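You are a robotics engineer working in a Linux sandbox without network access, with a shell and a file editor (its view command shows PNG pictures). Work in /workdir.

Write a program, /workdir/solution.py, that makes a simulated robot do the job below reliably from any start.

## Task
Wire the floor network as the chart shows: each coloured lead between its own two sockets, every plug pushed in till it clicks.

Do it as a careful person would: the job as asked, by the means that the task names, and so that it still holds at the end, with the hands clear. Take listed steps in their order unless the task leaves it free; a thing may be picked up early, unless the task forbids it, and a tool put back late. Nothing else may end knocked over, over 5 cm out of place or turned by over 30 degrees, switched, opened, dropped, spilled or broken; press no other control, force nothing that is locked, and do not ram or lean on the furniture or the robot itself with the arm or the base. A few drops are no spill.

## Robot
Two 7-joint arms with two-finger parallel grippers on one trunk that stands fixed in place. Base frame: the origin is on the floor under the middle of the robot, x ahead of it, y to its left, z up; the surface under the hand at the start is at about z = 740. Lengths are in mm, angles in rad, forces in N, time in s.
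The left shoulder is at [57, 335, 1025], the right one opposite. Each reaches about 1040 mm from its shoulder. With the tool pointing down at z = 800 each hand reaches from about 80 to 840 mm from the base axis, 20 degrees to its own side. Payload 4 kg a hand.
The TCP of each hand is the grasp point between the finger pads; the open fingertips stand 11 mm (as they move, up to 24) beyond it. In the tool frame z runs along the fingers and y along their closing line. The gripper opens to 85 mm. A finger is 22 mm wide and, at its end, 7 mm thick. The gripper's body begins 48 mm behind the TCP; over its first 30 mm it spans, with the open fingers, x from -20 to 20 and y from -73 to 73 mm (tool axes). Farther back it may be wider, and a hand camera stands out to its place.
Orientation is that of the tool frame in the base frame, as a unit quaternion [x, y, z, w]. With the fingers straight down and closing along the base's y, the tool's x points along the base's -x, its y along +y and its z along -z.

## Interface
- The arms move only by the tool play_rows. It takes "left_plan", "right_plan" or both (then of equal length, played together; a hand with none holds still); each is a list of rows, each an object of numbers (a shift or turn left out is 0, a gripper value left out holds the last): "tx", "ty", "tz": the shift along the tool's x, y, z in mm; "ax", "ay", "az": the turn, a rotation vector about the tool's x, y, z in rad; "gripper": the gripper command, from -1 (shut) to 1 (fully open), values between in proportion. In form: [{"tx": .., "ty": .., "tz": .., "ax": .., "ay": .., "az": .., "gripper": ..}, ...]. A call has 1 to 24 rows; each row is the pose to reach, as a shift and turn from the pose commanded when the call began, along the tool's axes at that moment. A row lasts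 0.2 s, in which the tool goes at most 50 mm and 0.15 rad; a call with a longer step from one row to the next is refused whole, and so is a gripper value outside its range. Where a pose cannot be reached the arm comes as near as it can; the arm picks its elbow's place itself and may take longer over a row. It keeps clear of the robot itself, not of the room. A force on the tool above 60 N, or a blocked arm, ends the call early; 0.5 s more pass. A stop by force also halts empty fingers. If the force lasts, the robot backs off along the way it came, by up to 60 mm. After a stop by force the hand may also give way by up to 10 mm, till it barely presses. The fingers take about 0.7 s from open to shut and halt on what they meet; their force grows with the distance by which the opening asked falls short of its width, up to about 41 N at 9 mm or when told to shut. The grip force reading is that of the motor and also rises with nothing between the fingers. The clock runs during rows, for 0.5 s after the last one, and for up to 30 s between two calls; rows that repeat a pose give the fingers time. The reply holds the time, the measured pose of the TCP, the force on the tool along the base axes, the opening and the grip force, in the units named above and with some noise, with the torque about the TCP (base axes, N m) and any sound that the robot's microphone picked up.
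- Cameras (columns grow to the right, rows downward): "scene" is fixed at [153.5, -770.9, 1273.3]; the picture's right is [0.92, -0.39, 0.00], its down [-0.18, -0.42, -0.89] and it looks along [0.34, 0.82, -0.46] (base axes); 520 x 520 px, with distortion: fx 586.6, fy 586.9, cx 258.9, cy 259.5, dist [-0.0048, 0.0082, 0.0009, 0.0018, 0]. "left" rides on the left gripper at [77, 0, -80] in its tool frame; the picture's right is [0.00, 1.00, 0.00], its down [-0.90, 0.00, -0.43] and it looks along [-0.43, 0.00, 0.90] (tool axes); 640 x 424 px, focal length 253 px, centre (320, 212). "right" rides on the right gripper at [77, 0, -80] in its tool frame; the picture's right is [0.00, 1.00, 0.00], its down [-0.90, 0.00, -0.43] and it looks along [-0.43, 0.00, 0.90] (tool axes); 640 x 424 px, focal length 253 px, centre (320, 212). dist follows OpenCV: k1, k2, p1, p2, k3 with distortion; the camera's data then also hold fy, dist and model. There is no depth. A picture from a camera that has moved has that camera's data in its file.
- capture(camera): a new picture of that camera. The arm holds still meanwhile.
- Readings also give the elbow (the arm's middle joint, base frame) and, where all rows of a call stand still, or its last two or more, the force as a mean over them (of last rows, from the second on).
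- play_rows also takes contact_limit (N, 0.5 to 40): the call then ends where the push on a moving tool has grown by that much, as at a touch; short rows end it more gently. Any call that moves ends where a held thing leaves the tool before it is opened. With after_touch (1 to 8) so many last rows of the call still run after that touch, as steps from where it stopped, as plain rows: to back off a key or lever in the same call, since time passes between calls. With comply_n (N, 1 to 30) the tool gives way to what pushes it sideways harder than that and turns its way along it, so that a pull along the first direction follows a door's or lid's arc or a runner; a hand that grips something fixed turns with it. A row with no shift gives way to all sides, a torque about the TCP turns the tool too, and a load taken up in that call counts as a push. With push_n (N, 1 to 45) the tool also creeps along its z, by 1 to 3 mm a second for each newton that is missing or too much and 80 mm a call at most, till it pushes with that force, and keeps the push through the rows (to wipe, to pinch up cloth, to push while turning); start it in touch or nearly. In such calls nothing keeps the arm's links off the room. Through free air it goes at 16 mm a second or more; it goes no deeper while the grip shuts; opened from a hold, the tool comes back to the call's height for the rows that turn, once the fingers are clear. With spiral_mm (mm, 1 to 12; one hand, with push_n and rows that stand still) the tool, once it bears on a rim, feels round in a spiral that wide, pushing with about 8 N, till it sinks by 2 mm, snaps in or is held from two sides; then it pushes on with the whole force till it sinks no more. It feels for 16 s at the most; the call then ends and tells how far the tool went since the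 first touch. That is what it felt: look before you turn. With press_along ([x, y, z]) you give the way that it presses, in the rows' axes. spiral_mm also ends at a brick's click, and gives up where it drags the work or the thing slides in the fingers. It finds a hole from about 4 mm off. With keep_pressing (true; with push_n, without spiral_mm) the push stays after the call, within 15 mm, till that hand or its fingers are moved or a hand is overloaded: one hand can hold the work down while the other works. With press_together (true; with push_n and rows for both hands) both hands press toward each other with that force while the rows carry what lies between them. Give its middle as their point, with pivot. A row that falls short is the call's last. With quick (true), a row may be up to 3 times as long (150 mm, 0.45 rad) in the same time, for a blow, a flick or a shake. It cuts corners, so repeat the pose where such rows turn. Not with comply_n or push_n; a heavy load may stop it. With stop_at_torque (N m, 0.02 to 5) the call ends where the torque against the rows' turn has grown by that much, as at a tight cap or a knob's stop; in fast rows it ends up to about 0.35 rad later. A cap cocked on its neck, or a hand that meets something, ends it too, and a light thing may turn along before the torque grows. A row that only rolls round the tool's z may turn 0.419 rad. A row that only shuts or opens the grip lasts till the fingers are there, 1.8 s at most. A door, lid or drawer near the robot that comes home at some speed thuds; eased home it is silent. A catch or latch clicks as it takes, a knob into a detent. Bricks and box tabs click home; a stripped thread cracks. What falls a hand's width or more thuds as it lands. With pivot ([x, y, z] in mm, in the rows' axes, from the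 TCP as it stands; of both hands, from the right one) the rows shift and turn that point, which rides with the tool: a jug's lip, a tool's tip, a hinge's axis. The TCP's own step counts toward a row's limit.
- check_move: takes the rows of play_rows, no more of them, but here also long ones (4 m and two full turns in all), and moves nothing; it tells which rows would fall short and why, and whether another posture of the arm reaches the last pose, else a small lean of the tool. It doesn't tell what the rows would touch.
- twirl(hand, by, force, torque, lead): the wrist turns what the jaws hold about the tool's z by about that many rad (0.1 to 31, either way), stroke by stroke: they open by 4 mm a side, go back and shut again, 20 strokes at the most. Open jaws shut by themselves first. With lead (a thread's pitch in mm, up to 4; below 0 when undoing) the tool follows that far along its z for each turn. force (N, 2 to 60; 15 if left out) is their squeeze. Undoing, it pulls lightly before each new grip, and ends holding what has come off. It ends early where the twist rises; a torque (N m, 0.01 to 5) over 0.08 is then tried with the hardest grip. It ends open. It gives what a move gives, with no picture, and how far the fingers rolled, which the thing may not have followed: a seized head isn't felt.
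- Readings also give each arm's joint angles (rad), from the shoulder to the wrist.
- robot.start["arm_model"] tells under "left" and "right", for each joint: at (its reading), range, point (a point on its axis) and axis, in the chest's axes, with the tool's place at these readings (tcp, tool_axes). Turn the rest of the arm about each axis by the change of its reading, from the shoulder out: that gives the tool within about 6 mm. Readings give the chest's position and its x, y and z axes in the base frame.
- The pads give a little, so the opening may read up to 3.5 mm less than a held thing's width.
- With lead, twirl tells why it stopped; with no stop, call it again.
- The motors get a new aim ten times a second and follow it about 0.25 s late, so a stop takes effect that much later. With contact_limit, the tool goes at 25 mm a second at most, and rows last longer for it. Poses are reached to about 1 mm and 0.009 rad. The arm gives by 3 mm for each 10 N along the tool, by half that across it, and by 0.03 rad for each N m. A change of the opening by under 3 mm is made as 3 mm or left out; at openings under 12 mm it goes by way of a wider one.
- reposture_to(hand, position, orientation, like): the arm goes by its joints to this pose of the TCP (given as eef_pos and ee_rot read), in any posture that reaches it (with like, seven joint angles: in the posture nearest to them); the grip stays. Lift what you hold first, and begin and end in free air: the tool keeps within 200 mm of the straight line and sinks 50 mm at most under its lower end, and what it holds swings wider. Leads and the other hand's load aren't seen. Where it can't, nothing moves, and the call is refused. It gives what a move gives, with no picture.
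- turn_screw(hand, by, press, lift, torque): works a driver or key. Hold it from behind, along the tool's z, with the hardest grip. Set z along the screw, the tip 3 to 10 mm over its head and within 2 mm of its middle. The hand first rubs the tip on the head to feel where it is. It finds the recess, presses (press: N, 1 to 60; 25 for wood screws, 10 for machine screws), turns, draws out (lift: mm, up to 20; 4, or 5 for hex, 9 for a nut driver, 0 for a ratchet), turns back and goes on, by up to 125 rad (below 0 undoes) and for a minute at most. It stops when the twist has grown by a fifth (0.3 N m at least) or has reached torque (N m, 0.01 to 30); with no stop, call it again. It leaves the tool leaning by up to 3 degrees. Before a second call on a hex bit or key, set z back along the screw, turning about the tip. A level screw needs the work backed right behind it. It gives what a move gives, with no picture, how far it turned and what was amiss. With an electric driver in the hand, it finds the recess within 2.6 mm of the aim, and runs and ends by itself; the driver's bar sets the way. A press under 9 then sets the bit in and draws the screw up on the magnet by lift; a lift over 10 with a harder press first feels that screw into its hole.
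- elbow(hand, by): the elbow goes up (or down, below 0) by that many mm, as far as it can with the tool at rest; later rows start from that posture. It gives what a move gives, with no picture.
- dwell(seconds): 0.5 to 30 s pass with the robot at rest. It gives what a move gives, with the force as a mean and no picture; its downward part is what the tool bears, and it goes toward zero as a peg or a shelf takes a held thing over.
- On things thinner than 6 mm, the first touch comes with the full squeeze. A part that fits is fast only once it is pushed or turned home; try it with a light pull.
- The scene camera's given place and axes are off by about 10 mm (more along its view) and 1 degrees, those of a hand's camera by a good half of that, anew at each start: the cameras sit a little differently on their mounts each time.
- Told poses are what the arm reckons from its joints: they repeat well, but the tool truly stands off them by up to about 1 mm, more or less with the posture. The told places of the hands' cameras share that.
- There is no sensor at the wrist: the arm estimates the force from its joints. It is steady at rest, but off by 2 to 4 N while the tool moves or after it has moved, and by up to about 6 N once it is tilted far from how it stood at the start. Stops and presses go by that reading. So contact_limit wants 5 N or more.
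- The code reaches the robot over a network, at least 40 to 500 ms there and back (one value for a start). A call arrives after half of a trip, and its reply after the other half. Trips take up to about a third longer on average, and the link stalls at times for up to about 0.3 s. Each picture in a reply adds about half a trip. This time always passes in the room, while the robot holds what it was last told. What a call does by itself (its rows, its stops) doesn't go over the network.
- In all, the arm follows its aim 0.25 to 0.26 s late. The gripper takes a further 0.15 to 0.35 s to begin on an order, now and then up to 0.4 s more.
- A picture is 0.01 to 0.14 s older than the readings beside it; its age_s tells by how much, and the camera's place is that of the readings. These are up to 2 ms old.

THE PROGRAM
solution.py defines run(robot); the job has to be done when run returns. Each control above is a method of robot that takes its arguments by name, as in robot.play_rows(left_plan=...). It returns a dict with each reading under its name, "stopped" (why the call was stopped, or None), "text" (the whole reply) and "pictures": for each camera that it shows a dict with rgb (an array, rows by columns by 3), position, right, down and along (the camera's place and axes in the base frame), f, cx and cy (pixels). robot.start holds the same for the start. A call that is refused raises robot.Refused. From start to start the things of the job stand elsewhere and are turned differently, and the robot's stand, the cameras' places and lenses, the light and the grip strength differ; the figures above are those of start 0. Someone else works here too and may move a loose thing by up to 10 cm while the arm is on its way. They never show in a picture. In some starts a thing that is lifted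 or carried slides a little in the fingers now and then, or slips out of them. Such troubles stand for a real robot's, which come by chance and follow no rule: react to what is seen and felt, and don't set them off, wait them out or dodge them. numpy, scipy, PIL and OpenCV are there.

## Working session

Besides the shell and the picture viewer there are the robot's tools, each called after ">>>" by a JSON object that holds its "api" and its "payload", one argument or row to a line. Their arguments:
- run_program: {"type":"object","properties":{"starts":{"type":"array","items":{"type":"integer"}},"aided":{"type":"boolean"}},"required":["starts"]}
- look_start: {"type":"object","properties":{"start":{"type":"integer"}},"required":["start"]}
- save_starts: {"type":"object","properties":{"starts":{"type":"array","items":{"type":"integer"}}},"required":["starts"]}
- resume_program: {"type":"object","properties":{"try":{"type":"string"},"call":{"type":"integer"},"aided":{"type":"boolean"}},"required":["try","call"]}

Start 0 reads:
time_s: 0.0
left_eef_pos: [463.8, 282.8, 1052.6]
left_ee_rot: [-0.002, 1.0, 0.001, 0.0]
left_force: [0.0, 0.0, 0.0]
left_torque: [0.0, 0.0, 0.0]
left_width: 85.1
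left_grip_force: 0.0
left_joint angles: [-0.543, 0.375, -0.935, 1.536, 0.305, 1.388, 2.721]
left_elbow: [184.1, 414.0, 1418.1]
right_eef_pos: [454.8, -68.8, 1025.4]
right_ee_rot: [0.0, 1.0, 0.0, 0.0]
right_force: [0.0, 0.0, 0.0]
right_torque: [0.0, 0.0, 0.0]
right_width: 85.1
right_grip_force: 0.1
right_joint angles: [0.412, 0.428, -0.262, 1.395, 0.112, 1.332, 2.463]
right_elbow: [221.0, -265.9, 1408.1]
chest position: [-0.1, 0.2, 1024.8]
chest axes: [[1.0, -0.0002, 0.0], [0.0002, 1.0, 0.0], [0.0, 0.0, 1.0]]
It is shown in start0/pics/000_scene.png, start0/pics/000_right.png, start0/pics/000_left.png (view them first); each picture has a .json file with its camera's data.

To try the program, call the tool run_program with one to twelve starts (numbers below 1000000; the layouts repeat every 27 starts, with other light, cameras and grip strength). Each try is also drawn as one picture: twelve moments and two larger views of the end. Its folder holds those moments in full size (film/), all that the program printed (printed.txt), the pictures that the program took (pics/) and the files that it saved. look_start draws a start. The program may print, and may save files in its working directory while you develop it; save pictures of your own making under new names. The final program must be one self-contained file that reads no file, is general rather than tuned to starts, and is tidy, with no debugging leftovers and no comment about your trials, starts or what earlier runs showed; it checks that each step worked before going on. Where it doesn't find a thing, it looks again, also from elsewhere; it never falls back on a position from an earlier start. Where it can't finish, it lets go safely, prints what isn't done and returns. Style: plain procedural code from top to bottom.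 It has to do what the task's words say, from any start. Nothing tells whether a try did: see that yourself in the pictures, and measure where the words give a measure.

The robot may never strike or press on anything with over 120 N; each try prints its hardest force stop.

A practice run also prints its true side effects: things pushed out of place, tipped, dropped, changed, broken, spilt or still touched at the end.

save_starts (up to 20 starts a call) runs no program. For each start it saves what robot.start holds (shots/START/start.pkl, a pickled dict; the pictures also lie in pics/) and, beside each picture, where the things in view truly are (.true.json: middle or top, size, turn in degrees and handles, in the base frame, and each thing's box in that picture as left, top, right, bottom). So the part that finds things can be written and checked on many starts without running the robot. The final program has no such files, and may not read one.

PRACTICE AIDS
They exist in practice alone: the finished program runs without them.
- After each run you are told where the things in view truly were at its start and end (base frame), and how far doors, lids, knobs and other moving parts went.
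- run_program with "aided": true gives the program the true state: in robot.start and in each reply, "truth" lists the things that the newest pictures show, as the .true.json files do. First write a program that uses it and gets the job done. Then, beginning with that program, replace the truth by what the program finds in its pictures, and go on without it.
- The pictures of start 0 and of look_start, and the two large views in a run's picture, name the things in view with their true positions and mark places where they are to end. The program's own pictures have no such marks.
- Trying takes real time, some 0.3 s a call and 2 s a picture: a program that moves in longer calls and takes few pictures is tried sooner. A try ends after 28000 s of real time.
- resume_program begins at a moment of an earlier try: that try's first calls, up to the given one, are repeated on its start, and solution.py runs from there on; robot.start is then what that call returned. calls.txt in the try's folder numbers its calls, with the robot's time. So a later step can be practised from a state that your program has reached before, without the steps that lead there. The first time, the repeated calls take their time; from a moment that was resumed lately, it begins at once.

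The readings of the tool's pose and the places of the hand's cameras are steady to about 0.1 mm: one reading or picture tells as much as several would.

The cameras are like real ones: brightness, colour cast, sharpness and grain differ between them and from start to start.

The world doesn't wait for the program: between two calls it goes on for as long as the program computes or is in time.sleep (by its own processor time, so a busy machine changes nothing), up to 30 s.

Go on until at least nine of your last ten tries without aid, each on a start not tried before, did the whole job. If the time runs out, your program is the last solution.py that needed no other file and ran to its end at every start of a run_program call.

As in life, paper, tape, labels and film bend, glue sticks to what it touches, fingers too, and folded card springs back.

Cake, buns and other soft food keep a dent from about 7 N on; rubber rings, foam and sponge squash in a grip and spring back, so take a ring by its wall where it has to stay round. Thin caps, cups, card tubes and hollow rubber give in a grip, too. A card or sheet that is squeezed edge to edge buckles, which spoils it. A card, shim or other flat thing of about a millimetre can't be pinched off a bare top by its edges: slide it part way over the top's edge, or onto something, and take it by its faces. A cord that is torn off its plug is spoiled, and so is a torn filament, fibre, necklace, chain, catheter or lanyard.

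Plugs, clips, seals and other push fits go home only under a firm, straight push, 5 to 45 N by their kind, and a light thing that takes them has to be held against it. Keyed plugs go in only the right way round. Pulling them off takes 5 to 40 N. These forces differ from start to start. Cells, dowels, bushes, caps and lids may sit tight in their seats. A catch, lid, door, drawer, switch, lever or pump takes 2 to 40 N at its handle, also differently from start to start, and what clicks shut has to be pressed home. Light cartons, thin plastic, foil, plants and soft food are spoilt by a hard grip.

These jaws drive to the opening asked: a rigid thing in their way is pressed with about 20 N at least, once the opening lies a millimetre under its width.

```bash
cd /workdir; ls -laR . | head -50; for f in start0/pics/*.json; do echo $f; cat $f; echo; done; nproc; free -g; python3 -c "import cv2, scipy, numpy; print(cv2.__version__, scipy.__version__, numpy.__version__)"; pip list 2>/dev/null
```

```text
.:
total 16
drwxr-xr-x  4 agent agent 4096 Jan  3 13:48 .
drwxr-xr-x 22 root  root  4096 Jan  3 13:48 ..
drwxr-xr-x  2 agent agent 4096 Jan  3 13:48 pics
drwxr-xr-x  3 agent agent 4096 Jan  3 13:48 start0

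./pics:
total 8
drwxr-xr-x 2 agent agent 4096 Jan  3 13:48 .
drwxr-xr-x 4 agent agent 4096 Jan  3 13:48 ..

./start0:
total 12
drwxr-xr-x 3 agent agent 4096 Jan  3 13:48 .
drwxr-xr-x 4 agent agent 4096 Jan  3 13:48 ..
drwxr-xr-x 2 agent agent 4096 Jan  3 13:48 pics

./start0/pics:
total 1472
drwxr-xr-x 2 agent agent   4096 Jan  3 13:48 .
drwxr-xr-x 3 agent agent   4096 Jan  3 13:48 ..
-rw-r--r-- 1 agent agent    192 Jan  1  1970 000_left.json
-rw-r--r-- 1 agent agent 518614 Jan  1  1970 000_left.png
-rw-r--r-- 1 agent agent    193 Jan  1  1970 000_right.json
-rw-r--r-- 1 agent agent 477034 Jan  1  1970 000_right.png
-rw-r--r-- 1 agent agent    274 Jan  1  1970 000_scene.json
-rw-r--r-- 1 agent agent 484306 Jan  1  1970 000_scene.png
start0/pics/000_left.json
{"position": [387.3, 283.5, 1133.1], "right": [-0.0041, 1.0, 0.0017], "down": [0.9034, 0.003, 0.4287], "along": [0.4287, 0.0033, -0.9034], "f": 252.8, "cx": 320.0, "cy": 212.0, "age_s": 0.026}
start0/pics/000_right.json
{"position": [378.2, -68.5, 1105.1], "right": [0.0008, 1.0, 0.0009], "down": [0.9029, -0.0011, 0.4298], "along": [0.4298, 0.0005, -0.9029], "f": 252.8, "cx": 320.0, "cy": 212.0, "age_s": 0.029}
start0/pics/000_scene.json
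{"position": [153.5, -770.9, 1273.3], "right": [0.9218, -0.3877, 0.0], "down": [-0.1779, -0.4229, -0.8885], "along": [0.3445, 0.819, -0.4588], "f": 586.6, "cx": 258.9, "cy": 259.5, "fy": 586.9, "dist": [-0.0048, 0.0082, 0.0009, 0.0018, 0], "model": "radial", "age_s": 0.103}
2
               total        used        free      shared  buff/cache   available
Mem:               3           0           3           0           0           3
Swap:              0           0           0
4.12.0 1.16.1 2.3.5
```

View /workdir/start0/pics/000_scene.png

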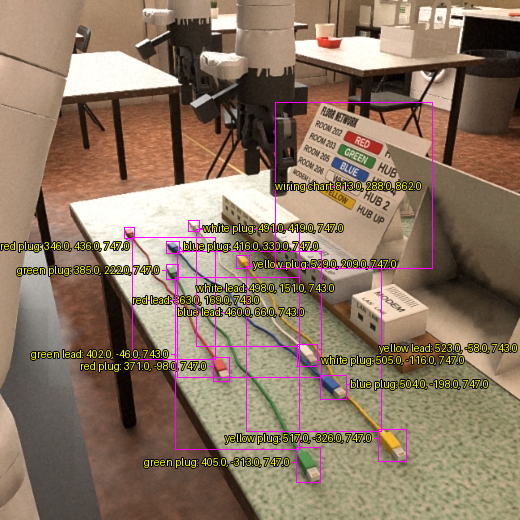

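View /workdir/start0/pics/000_right.png

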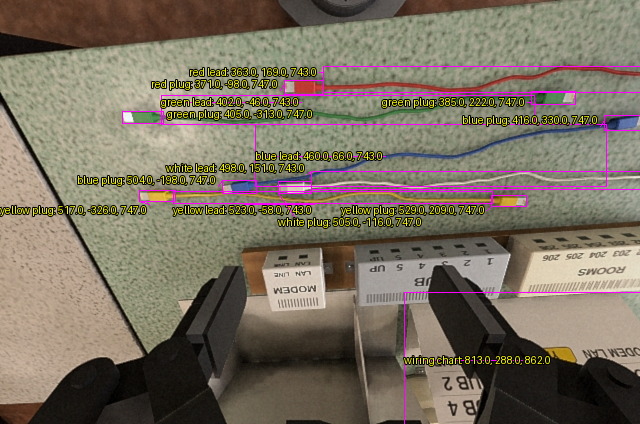

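View /workdir/start0/pics/000_left.png

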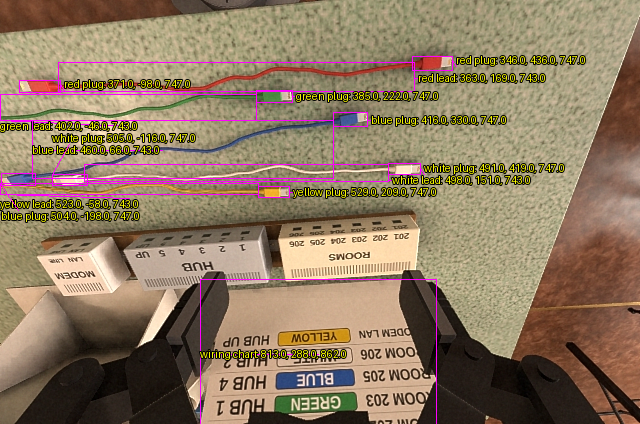

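>>> {"api": "save_starts", "payload": {
  "starts": [0,1,2,3,4,5,6,7,8,9,10,11,12,13,14,15,16,17,18,19]
}}

```text
shots/0: start.pkl, pics/000_scene.true.json, pics/000_right.true.json, pics/000_left.true.json
shots/1: start.pkl, pics/000_scene.true.json, pics/000_right.true.json, pics/000_left.true.json
shots/2: start.pkl, pics/000_scene.true.json, pics/000_right.true.json, pics/000_left.true.json
shots/3: start.pkl, pics/000_scene.true.json, pics/000_right.true.json, pics/000_left.true.json
shots/4: start.pkl, pics/000_scene.true.json, pics/000_right.true.json, pics/000_left.true.json
shots/5: start.pkl, pics/000_scene.true.json, pics/000_right.true.json, pics/000_left.true.json
shots/6: start.pkl, pics/000_scene.true.json, pics/000_right.true.json, pics/000_left.true.json
shots/7: start.pkl, pics/000_scene.true.json, pics/000_right.true.json, pics/000_left.true.json
shots/8: start.pkl, pics/000_scene.true.json, pics/000_right.true.json, pics/000_left.true.json
shots/9: start.pkl, pics/000_scene.true.json, pics/000_right.true.json, pics/000_left.true.json
shots/10: start.pkl, pics/000_scene.true.json, pics/000_right.true.json, pics/000_left.true.json
shots/11: start.pkl, pics/000_scene.true.json, pics/000_right.true.json, pics/000_left.true.json
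shots/12: start.pkl, pics/000_scene.true.json, pics/000_right.true.json, pics/000_left.true.json
shots/13: start.pkl, pics/000_scene.true.json, pics/000_right.true.json, pics/000_left.true.json
shots/14: start.pkl, pics/000_scene.true.json, pics/000_right.true.json, pics/000_left.true.json
shots/15: start.pkl, pics/000_scene.true.json, pics/000_right.true.json, pics/000_left.true.json
shots/16: start.pkl, pics/000_scene.true.json, pics/000_right.true.json, pics/000_left.true.json
shots/17: start.pkl, pics/000_scene.true.json, pics/000_right.true.json, pics/000_left.true.json
shots/18: start.pkl, pics/000_scene.true.json, pics/000_right.true.json, pics/000_left.true.json
shots/19: start.pkl, pics/000_scene.true.json, pics/000_right.true.json, pics/000_left.true.json
```

>>> {"api": "save_starts", "payload": {
  "starts": [20,21,22,23,24,25,26,27,28,29]
}}

```text
shots/20: start.pkl, pics/000_scene.true.json, pics/000_right.true.json, pics/000_left.true.json
shots/21: start.pkl, pics/000_scene.true.json, pics/000_right.true.json, pics/000_left.true.json
shots/22: start.pkl, pics/000_scene.true.json, pics/000_right.true.json, pics/000_left.true.json
shots/23: start.pkl, pics/000_scene.true.json, pics/000_right.true.json, pics/000_left.true.json
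shots/24: start.pkl, pics/000_scene.true.json, pics/000_right.true.json, pics/000_left.true.json
shots/25: start.pkl, pics/000_scene.true.json, pics/000_right.true.json, pics/000_left.true.json
shots/26: start.pkl, pics/000_scene.true.json, pics/000_right.true.json, pics/000_left.true.json
shots/27: start.pkl, pics/000_scene.true.json, pics/000_right.true.json, pics/000_left.true.json
shots/28: start.pkl, pics/000_scene.true.json, pics/000_right.true.json, pics/000_left.true.json
shots/29: start.pkl, pics/000_scene.true.json, pics/000_right.true.json, pics/000_left.true.json
```

```bash
cd /workdir; ls -la shots/0 shots/0/pics; for f in shots/0/pics/*.true.json; do echo $f; cat $f; echo; done; python3 -c "
import pickle
d=pickle.load(open('shots/0/start.pkl','rb'))
for k,v in d.items():
    if k=='pictures':
        for c,p in v.items(): print(c,{a:(b.shape if hasattr(b,'shape') else b) for a,b in p.items()})
    else: print(k,repr(v))
"; fc-list | head -30; which gcc g++ cc; python3 --version; python3 -c "import torch" ; python3 -c "import sklearn"; python3 -c "import matplotlib; print(matplotlib.__file__)"
```

```text
shots/0:
total 2400
drwxr-xr-x  3 agent agent    4096 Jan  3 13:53 .
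drwxr-xr-x 32 agent agent    4096 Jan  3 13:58 ..
drwxr-xr-x  2 agent agent    4096 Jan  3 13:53 pics
-rw-r--r--  1 agent agent 2444080 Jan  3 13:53 start.pkl

shots/0/pics:
total 1464
drwxr-xr-x 2 agent agent   4096 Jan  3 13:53 .
drwxr-xr-x 3 agent agent   4096 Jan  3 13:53 ..
-rw-r--r-- 1 agent agent    192 Jan  1  1970 000_left.json
-rw-r--r-- 1 agent agent 508660 Jan  1  1970 000_left.png
-rw-r--r-- 1 agent agent   2852 Jan  1  1970 000_left.true.json
-rw-r--r-- 1 agent agent    193 Jan  1  1970 000_right.json
-rw-r--r-- 1 agent agent 474355 Jan  1  1970 000_right.png
-rw-r--r-- 1 agent agent   2868 Jan  1  1970 000_right.true.json
-rw-r--r-- 1 agent agent    274 Jan  1  1970 000_scene.json
-rw-r--r-- 1 agent agent 478787 Jan  1  1970 000_scene.png
-rw-r--r-- 1 agent agent   2932 Jan  1  1970 000_scene.true.json
shots/0/pics/000_left.true.json
{"time_s": 0.0, "things": [{"name": "red lead", "centre": [363.0, 169.0, 743.0], "corners": [[348.0, 414.0, 747.0], [348.0, 414.0, 747.0], [371.0, -75.0, 747.0], [371.0, -75.0, 747.0]], "top_z": 747.0, "box": [58, 62, 414, 91]}, {"name": "red plug", "centre": [346.0, 436.0, 747.0], "size": [14.0, 14.0, 49.0], "yaw": 4.0, "tilt": 90, "foot_top_z": [740.0, 753.0], "box": [412, 56, 452, 70]}, {"name": "red plug", "centre": [371.0, -98.0, 747.0], "size": [14.0, 14.0, 49.0], "yaw": 179.0, "tilt": 90, "foot_top_z": [740.0, 753.0], "box": [19, 80, 60, 92]}, {"name": "green lead", "centre": [402.0, -46.0, 743.0], "corners": [[386.0, 199.0, 747.0], [406.0, -291.0, 747.0], [406.0, -291.0, 747.0], [386.0, 199.0, 747.0]], "top_z": 747.0, "box": [0, 94, 256, 120]}, {"name": "green plug", "centre": [385.0, 222.0, 747.0], "size": [14.0, 14.0, 49.0], "yaw": 2.0, "tilt": 90, "foot_top_z": [740.0, 753.0], "box": [256, 90, 292, 102]}, {"name": "green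 plug", "centre": [405.0, -313.0, 747.0], "size": [14.0, 14.0, 49.0], "yaw": 179.0, "tilt": 90, "foot_top_z": [740.0, 753.0]}, {"name": "yellow lead", "centre": [523.0, -58.0, 743.0], "corners": [[528.0, 187.0, 747.0], [518.0, -303.0, 747.0], [518.0, -303.0, 747.0], [528.0, 187.0, 747.0]], "top_z": 747.0, "box": [0, 183, 258, 194]}, {"name": "yellow plug", "centre": [529.0, 209.0, 747.0], "size": [14.0, 14.0, 49.0], "yaw": -1.0, "tilt": 90, "foot_top_z": [740.0, 753.0], "box": [258, 186, 289, 197]}, {"name": "yellow plug", "centre": [517.0, -326.0, 747.0], "size": [14.0, 14.0, 49.0], "yaw": 179.0, "tilt": 90, "foot_top_z": [740.0, 753.0]}, {"name": "blue lead", "centre": [460.0, 66.0, 743.0], "corners": [[420.0, 307.0, 747.0], [420.0, 307.0, 747.0], [501.0, -176.0, 747.0], [501.0, -176.0, 747.0]], "top_z": 747.0, "box": [32, 120, 333, 178]}, {"name": "blue plug", "centre": [416.0, 330.0, 747.0], "size": [14.0, 14.0, 49.0], "yaw": 9.0, "tilt": 90, "foot_top_z": [740.0, 753.0], "box": [333, 112, 367, 126]}, {"name": "blue plug", "centre": [504.0, -198.0, 747.0], "size": [14.0, 14.0, 49.0], "yaw": -171.0, "tilt": 90, "foot_top_z": [740.0, 753.0], "box": [1, 173, 35, 185]}, {"name": "white lead", "centre": [498.0, 151.0, 743.0], "corners": [[492.0, 396.0, 747.0], [505.0, -94.0, 747.0], [505.0, -94.0, 747.0], [492.0, 396.0, 747.0]], "top_z": 747.0, "box": [84, 164, 388, 181]}, {"name": "white plug", "centre": [491.0, 419.0, 747.0], "size": [14.0, 14.0, 49.0], "yaw": 1.0, "tilt": 90, "foot_top_z": [740.0, 753.0], "box": [388, 163, 420, 174]}, {"name": "white plug", "centre": [505.0, -116.0, 747.0], "size": [14.0, 14.0, 49.0], "yaw": -179.0, "tilt": 90, "foot_top_z": [740.0, 753.0], "box": [52, 174, 87, 185]}, {"name": "wiring chart", "centre": [813.0, 288.0, 862.0], "size": [380.0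, 169.0, 244.0], "yaw": -86.0, "tilt": 0, "foot_top_z": [740.0, 984.0], "box": [200, 279, 436, 424]}]}
shots/0/pics/000_right.true.json
{"time_s": 0.0, "things": [{"name": "red lead", "centre": [363.0, 169.0, 743.0], "corners": [[348.0, 414.0, 747.0], [348.0, 414.0, 747.0], [371.0, -75.0, 747.0], [371.0, -75.0, 747.0]], "top_z": 747.0, "box": [323, 66, 640, 92]}, {"name": "red plug", "centre": [346.0, 436.0, 747.0], "size": [14.0, 14.0, 49.0], "yaw": 4.0, "tilt": 90, "foot_top_z": [740.0, 753.0]}, {"name": "red plug", "centre": [371.0, -98.0, 747.0], "size": [14.0, 14.0, 49.0], "yaw": 179.0, "tilt": 90, "foot_top_z": [740.0, 753.0], "box": [284, 80, 323, 94]}, {"name": "green lead", "centre": [402.0, -46.0, 743.0], "corners": [[386.0, 199.0, 747.0], [406.0, -291.0, 747.0], [406.0, -291.0, 747.0], [386.0, 199.0, 747.0]], "top_z": 747.0, "box": [161, 95, 534, 124]}, {"name": "green plug", "centre": [385.0, 222.0, 747.0], "size": [14.0, 14.0, 49.0], "yaw": 2.0, "tilt": 90, "foot_top_z": [740.0, 753.0], "box": [531, 91, 575, 104]}, {"name": "green plug", "centre": [405.0, -313.0, 747.0], "size": [14.0, 14.0, 49.0], "yaw": 179.0, "tilt": 90, "foot_top_z": [740.0, 753.0], "box": [122, 111, 163, 123]}, {"name": "yellow lead", "centre": [523.0, -58.0, 743.0], "corners": [[528.0, 187.0, 747.0], [518.0, -303.0, 747.0], [518.0, -303.0, 747.0], [528.0, 187.0, 747.0]], "top_z": 747.0, "box": [173, 191, 492, 203]}, {"name": "yellow plug", "centre": [529.0, 209.0, 747.0], "size": [14.0, 14.0, 49.0], "yaw": -1.0, "tilt": 90, "foot_top_z": [740.0, 753.0], "box": [491, 195, 526, 206]}, {"name": "yellow plug", "centre": [517.0, -326.0, 747.0], "size": [14.0, 14.0, 49.0], "yaw": 179.0, "tilt": 90, "foot_top_z": [740.0, 753.0], "box": [139, 190, 175, 201]}, {"name": "blue lead", "centre": [460.0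, 66.0, 743.0], "corners": [[420.0, 307.0, 747.0], [420.0, 307.0, 747.0], [501.0, -176.0, 747.0], [501.0, -176.0, 747.0]], "top_z": 747.0, "box": [255, 124, 606, 186]}, {"name": "blue plug", "centre": [416.0, 330.0, 747.0], "size": [14.0, 14.0, 49.0], "yaw": 9.0, "tilt": 90, "foot_top_z": [740.0, 753.0], "box": [604, 115, 640, 130]}, {"name": "blue plug", "centre": [504.0, -198.0, 747.0], "size": [14.0, 14.0, 49.0], "yaw": -171.0, "tilt": 90, "foot_top_z": [740.0, 753.0], "box": [222, 180, 256, 193]}, {"name": "white lead", "centre": [498.0, 151.0, 743.0], "corners": [[492.0, 396.0, 747.0], [505.0, -94.0, 747.0], [505.0, -94.0, 747.0], [492.0, 396.0, 747.0]], "top_z": 747.0, "box": [311, 171, 640, 189]}, {"name": "white plug", "centre": [491.0, 419.0, 747.0], "size": [14.0, 14.0, 49.0], "yaw": 1.0, "tilt": 90, "foot_top_z": [740.0, 753.0]}, {"name": "white plug", "centre": [505.0, -116.0, 747.0], "size": [14.0, 14.0, 49.0], "yaw": -179.0, "tilt": 90, "foot_top_z": [740.0, 753.0], "box": [278, 181, 311, 193]}, {"name": "wiring chart", "centre": [813.0, 288.0, 862.0], "size": [380.0, 169.0, 244.0], "yaw": -86.0, "tilt": 0, "foot_top_z": [740.0, 984.0], "box": [404, 292, 640, 424]}]}
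shots/0/pics/000_scene.true.json
{"time_s": 0.0, "things": [{"name": "red lead", "centre": [363.0, 169.0, 743.0], "corners": [[348.0, 414.0, 747.0], [348.0, 414.0, 747.0], [371.0, -75.0, 747.0], [371.0, -75.0, 747.0]], "top_z": 747.0, "box": [132, 237, 215, 359]}, {"name": "red plug", "centre": [346.0, 436.0, 747.0], "size": [14.0, 14.0, 49.0], "yaw": 4.0, "tilt": 90, "foot_top_z": [740.0, 753.0], "box": [124, 227, 134, 238]}, {"name": "red plug", "centre": [371.0, -98.0, 747.0], "size": [14.0, 14.0, 49.0], "yaw": 179.0, "tilt": 90, "foot_top_z": [740.0, 753.0], "box": [213, 357, 229, 381]}, {"name": "green lead", "centre": [402.0, -46.0, 743.0], "corners": [[386.0, 199.0, 747.0], [406.0, -291.0, 747.0], [406.0, -291.0, 747.0], [386.0, 199.0, 747.0]], "top_z": 747.0, "box": [175, 277, 299, 449]}, {"name": "green plug", "centre": [385.0, 222.0, 747.0], "size": [14.0, 14.0, 49.0], "yaw": 2.0, "tilt": 90, "foot_top_z": [740.0, 753.0], "box": [166, 264, 178, 279]}, {"name": "green plug", "centre": [405.0, -313.0, 747.0], "size": [14.0, 14.0, 49.0], "yaw": 179.0, "tilt": 90, "foot_top_z": [740.0, 753.0], "box": [296, 447, 320, 482]}, {"name": "yellow lead", "centre": [523.0, -58.0, 743.0], "corners": [[528.0, 187.0, 747.0], [518.0, -303.0, 747.0], [518.0, -303.0, 747.0], [528.0, 187.0, 747.0]], "top_z": 747.0, "box": [246, 266, 381, 431]}, {"name": "yellow plug", "centre": [529.0, 209.0, 747.0], "size": [14.0, 14.0, 49.0], "yaw": -1.0, "tilt": 90, "foot_top_z": [740.0, 753.0], "box": [236, 255, 249, 268]}, {"name": "yellow plug", "centre": [517.0, -326.0, 747.0], "size": [14.0, 14.0, 49.0], "yaw": 179.0, "tilt": 90, "foot_top_z": [740.0, 753.0], "box": [378, 429, 406, 461]}, {"name": "blue lead", "centre": [460.0, 66.0, 743.0], "corners": [[420.0, 307.0, 747.0], [420.0, 307.0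, 747.0], [501.0, -176.0, 747.0], [501.0, -176.0, 747.0]], "top_z": 747.0, "box": [177, 251, 321, 377]}, {"name": "blue plug", "centre": [416.0, 330.0, 747.0], "size": [14.0, 14.0, 49.0], "yaw": 9.0, "tilt": 90, "foot_top_z": [740.0, 753.0], "box": [166, 241, 179, 253]}, {"name": "blue plug", "centre": [504.0, -198.0, 747.0], "size": [14.0, 14.0, 49.0], "yaw": -171.0, "tilt": 90, "foot_top_z": [740.0, 753.0], "box": [320, 375, 346, 399]}, {"name": "white lead", "centre": [498.0, 151.0, 743.0], "corners": [[492.0, 396.0, 747.0], [505.0, -94.0, 747.0], [505.0, -94.0, 747.0], [492.0, 396.0, 747.0]], "top_z": 747.0, "box": [196, 229, 299, 346]}, {"name": "white plug", "centre": [491.0, 419.0, 747.0], "size": [14.0, 14.0, 49.0], "yaw": 1.0, "tilt": 90, "foot_top_z": [740.0, 753.0], "box": [188, 220, 199, 231]}, {"name": "white plug", "centre": [505.0, -116.0, 747.0], "size": [14.0, 14.0, 49.0], "yaw": -179.0, "tilt": 90, "foot_top_z": [740.0, 753.0], "box": [297, 344, 317, 366]}, {"name": "wiring chart", "centre": [813.0, 288.0, 862.0], "size": [380.0, 169.0, 244.0], "yaw": -86.0, "tilt": 0, "foot_top_z": [740.0, 984.0], "box": [275, 102, 432, 268]}]}
stopped None
text 'time_s: 0.0\nleft_eef_pos: [463.8, 282.8, 1052.6]\nleft_ee_rot: [-0.002, 1.0, 0.001, 0.0]\nleft_force: [0.0, 0.0, 0.0]\nleft_torque: [0.0, 0.0, 0.0]\nleft_width: 85.1\nleft_grip_force: 0.0\nleft_joint angles: [-0.543, 0.375, -0.935, 1.536, 0.305, 1.388, 2.721]\nleft_elbow: [184.1, 414.0, 1418.1]\nright_eef_pos: [454.8, -68.8, 1025.4]\nright_ee_rot: [0.0, 1.0, 0.0, 0.0]\nright_force: [0.0, 0.0, 0.0]\nright_torque: [0.0, 0.0, 0.0]\nright_width: 85.1\nright_grip_force: 0.1\nright_joint angles: [0.412, 0.428, -0.262, 1.395, 0.112, 1.332, 2.463]\nright_elbow: [221.0, -265.9, 1408.1]\nchest position: [-0.1, 0.2, 1024.8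]\nchest axes: [[1.0, -0.0002, 0.0], [0.0002, 1.0, 0.0], [0.0, 0.0, 1.0]]'
time_s 0.0
left_eef_pos [463.8, 282.8, 1052.6]
left_ee_rot [-0.002, 1.0, 0.001, 0.0]
left_force [0.0, 0.0, 0.0]
left_torque [0.0, 0.0, 0.0]
left_width 85.1
left_grip_force 0.0
left_joint angles [-0.543, 0.375, -0.935, 1.536, 0.305, 1.388, 2.721]
left_elbow [184.1, 414.0, 1418.1]
right_eef_pos [454.8, -68.8, 1025.4]
right_ee_rot [0.0, 1.0, 0.0, 0.0]
right_force [0.0, 0.0, 0.0]
right_torque [0.0, 0.0, 0.0]
right_width 85.1
right_grip_force 0.1
right_joint angles [0.412, 0.428, -0.262, 1.395, 0.112, 1.332, 2.463]
right_elbow [221.0, -265.9, 1408.1]
chest position [-0.1, 0.2, 1024.8]
chest axes [[1.0, -0.0002, 0.0], [0.0002, 1.0, 0.0], [0.0, 0.0, 1.0]]
scene {'position': (3,), 'right': (3,), 'down': (3,), 'along': (3,), 'f': 586.6, 'cx': 258.9, 'cy': 259.5, 'fy': 586.9, 'dist': (5,), 'model': 'radial', 'age_s': 0.103, 'rgb': (520, 520, 3)}
right {'position': (3,), 'right': (3,), 'down': (3,), 'along': (3,), 'f': 252.8, 'cx': 320.0, 'cy': 212.0, 'age_s': 0.029, 'rgb': (424, 640, 3)}
left {'position': (3,), 'right': (3,), 'down': (3,), 'along': (3,), 'f': 252.8, 'cx': 320.0, 'cy': 212.0, 'age_s': 0.026, 'rgb': (424, 640, 3)}
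arm_model {'left': {'at': [-0.54227, 0.37525, -0.93637, 1.53519, 0.30578, 1.38666, 2.72044], 'range': [[-3.05433, 3.05433], [-2.19911, 2.19911], [-3.05433, 3.05433], [0.03491, 2.53073], [-3.05433, 3.05433], [-2.04204, 2.04204], [-3.05433, 3.05433]], 'point': [[60.0, 330.0, -128.4], [57.2, 334.6, 0.0], [120.0, 379.9, 195.7], [183.9, 414.0, 393.4], [369.1, 325.3, 356.9], [464.2, 282.9, 337.4], [464.0, 282.9, 170.0]], 'axis': [[0.0, 0.0, -1.0], [-0.5161, 0.8565, 0.0], [0.3139, 0.1892, 0.9304], [0.3359, 0.8944, -0.2952], [0.8987, -0.3982, -0.184], [0.4052, 0.9142, 0.0007], [-0.0005, 0.001, -1.0]], 'slides': [False, False, False, False, False, False, False], 'tcp': [463.9, 283.1, 27.9], 'tool_axes': [[-1.0, -0.004, 0.0005], [-0.004, 1.0, 0.001], [-0.0005, 0.001, -1.0]]}, 'right': {'at': [0.41277, 0.42848, -0.26232, 1.39504, 0.11153, 1.33238, 2.46231], 'range': [[-3.05433, 3.05433], [-2.19911, 2.19911], [-3.05433, 3.05433], [0.03491, 2.53073], [-3.05433, 3.05433], [-2.04204, 2.04204], [-3.05433, 3.05433]], 'point': [[60.0, -330.0, -128.4], [62.2, -334.9, 0.0], [144.8, -305.7, 191.4], [221.0, -265.6, 383.4], [374.8, -133.4, 334.9], [454.8, -68.7, 309.9], [454.8, -68.6, 142.5]], 'axis': [[0.0, 0.0, 1.0], [-0.4011, 0.916, 0.0], [-0.3806, -0.1666, -0.9096], [-0.6035, 0.7901, 0.1077], [-0.7565, -0.61, 0.236], [-0.6278, 0.7784, -0.0004], [-0.0003, 0.0002, 1.0]], 'slides': [False, False, False, False, False, False, False], 'tcp': [454.8, -68.6, 0.4], 'tool_axes': [[-1.0, 0.0006, -0.0003], [0.0006, 1.0, -0.0002], [0.0003, -0.0002, -1.0]]}}
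Python 3.13.15bash: fc-list: command not found
which: no gcc in (/usr/local/sbin:/usr/local/bin:/usr/sbin:/usr/bin:/sbin:/bin)
which: no g++ in (/usr/local/sbin:/usr/local/bin:/usr/sbin:/usr/bin:/sbin:/bin)
which: no cc in (/usr/local/sbin:/usr/local/bin:/usr/sbin:/usr/bin:/sbin:/bin)
Traceback (most recent call last):
  File "<string>", line 1, in <module>
    import torch
ModuleNotFoundError: No module named 'torch'
Traceback (most recent call last):
  File "<string>", line 1, in <module>
    import sklearn
ModuleNotFoundError: No module named 'sklearn'
Traceback (most recent call last):
  File "<string>", line 1, in <module>
    import matplotlib; print(matplotlib.__file__)
    ^^^^^^^^^^^^^^^^^
ModuleNotFoundError: No module named 'matplotlib'
```

```bash
cd /workdir; mkdir -p view; python3 -c "
import cv2,numpy as np
for g in range(3):
    ims=[]
    for s in range(g*9,g*9+9):
        im=cv2.imread(f'shots/{s}/pics/000_scene.png'); cv2.putText(im,str(s),(5,25),0,0.8,(0,255,255),2); ims.append(im)
    cv2.imwrite(f'view/scene{g}.png',np.vstack([np.hstack(ims[i*3:i*3+3]) for i in range(3)]))
"
```

```text
(no output)
```

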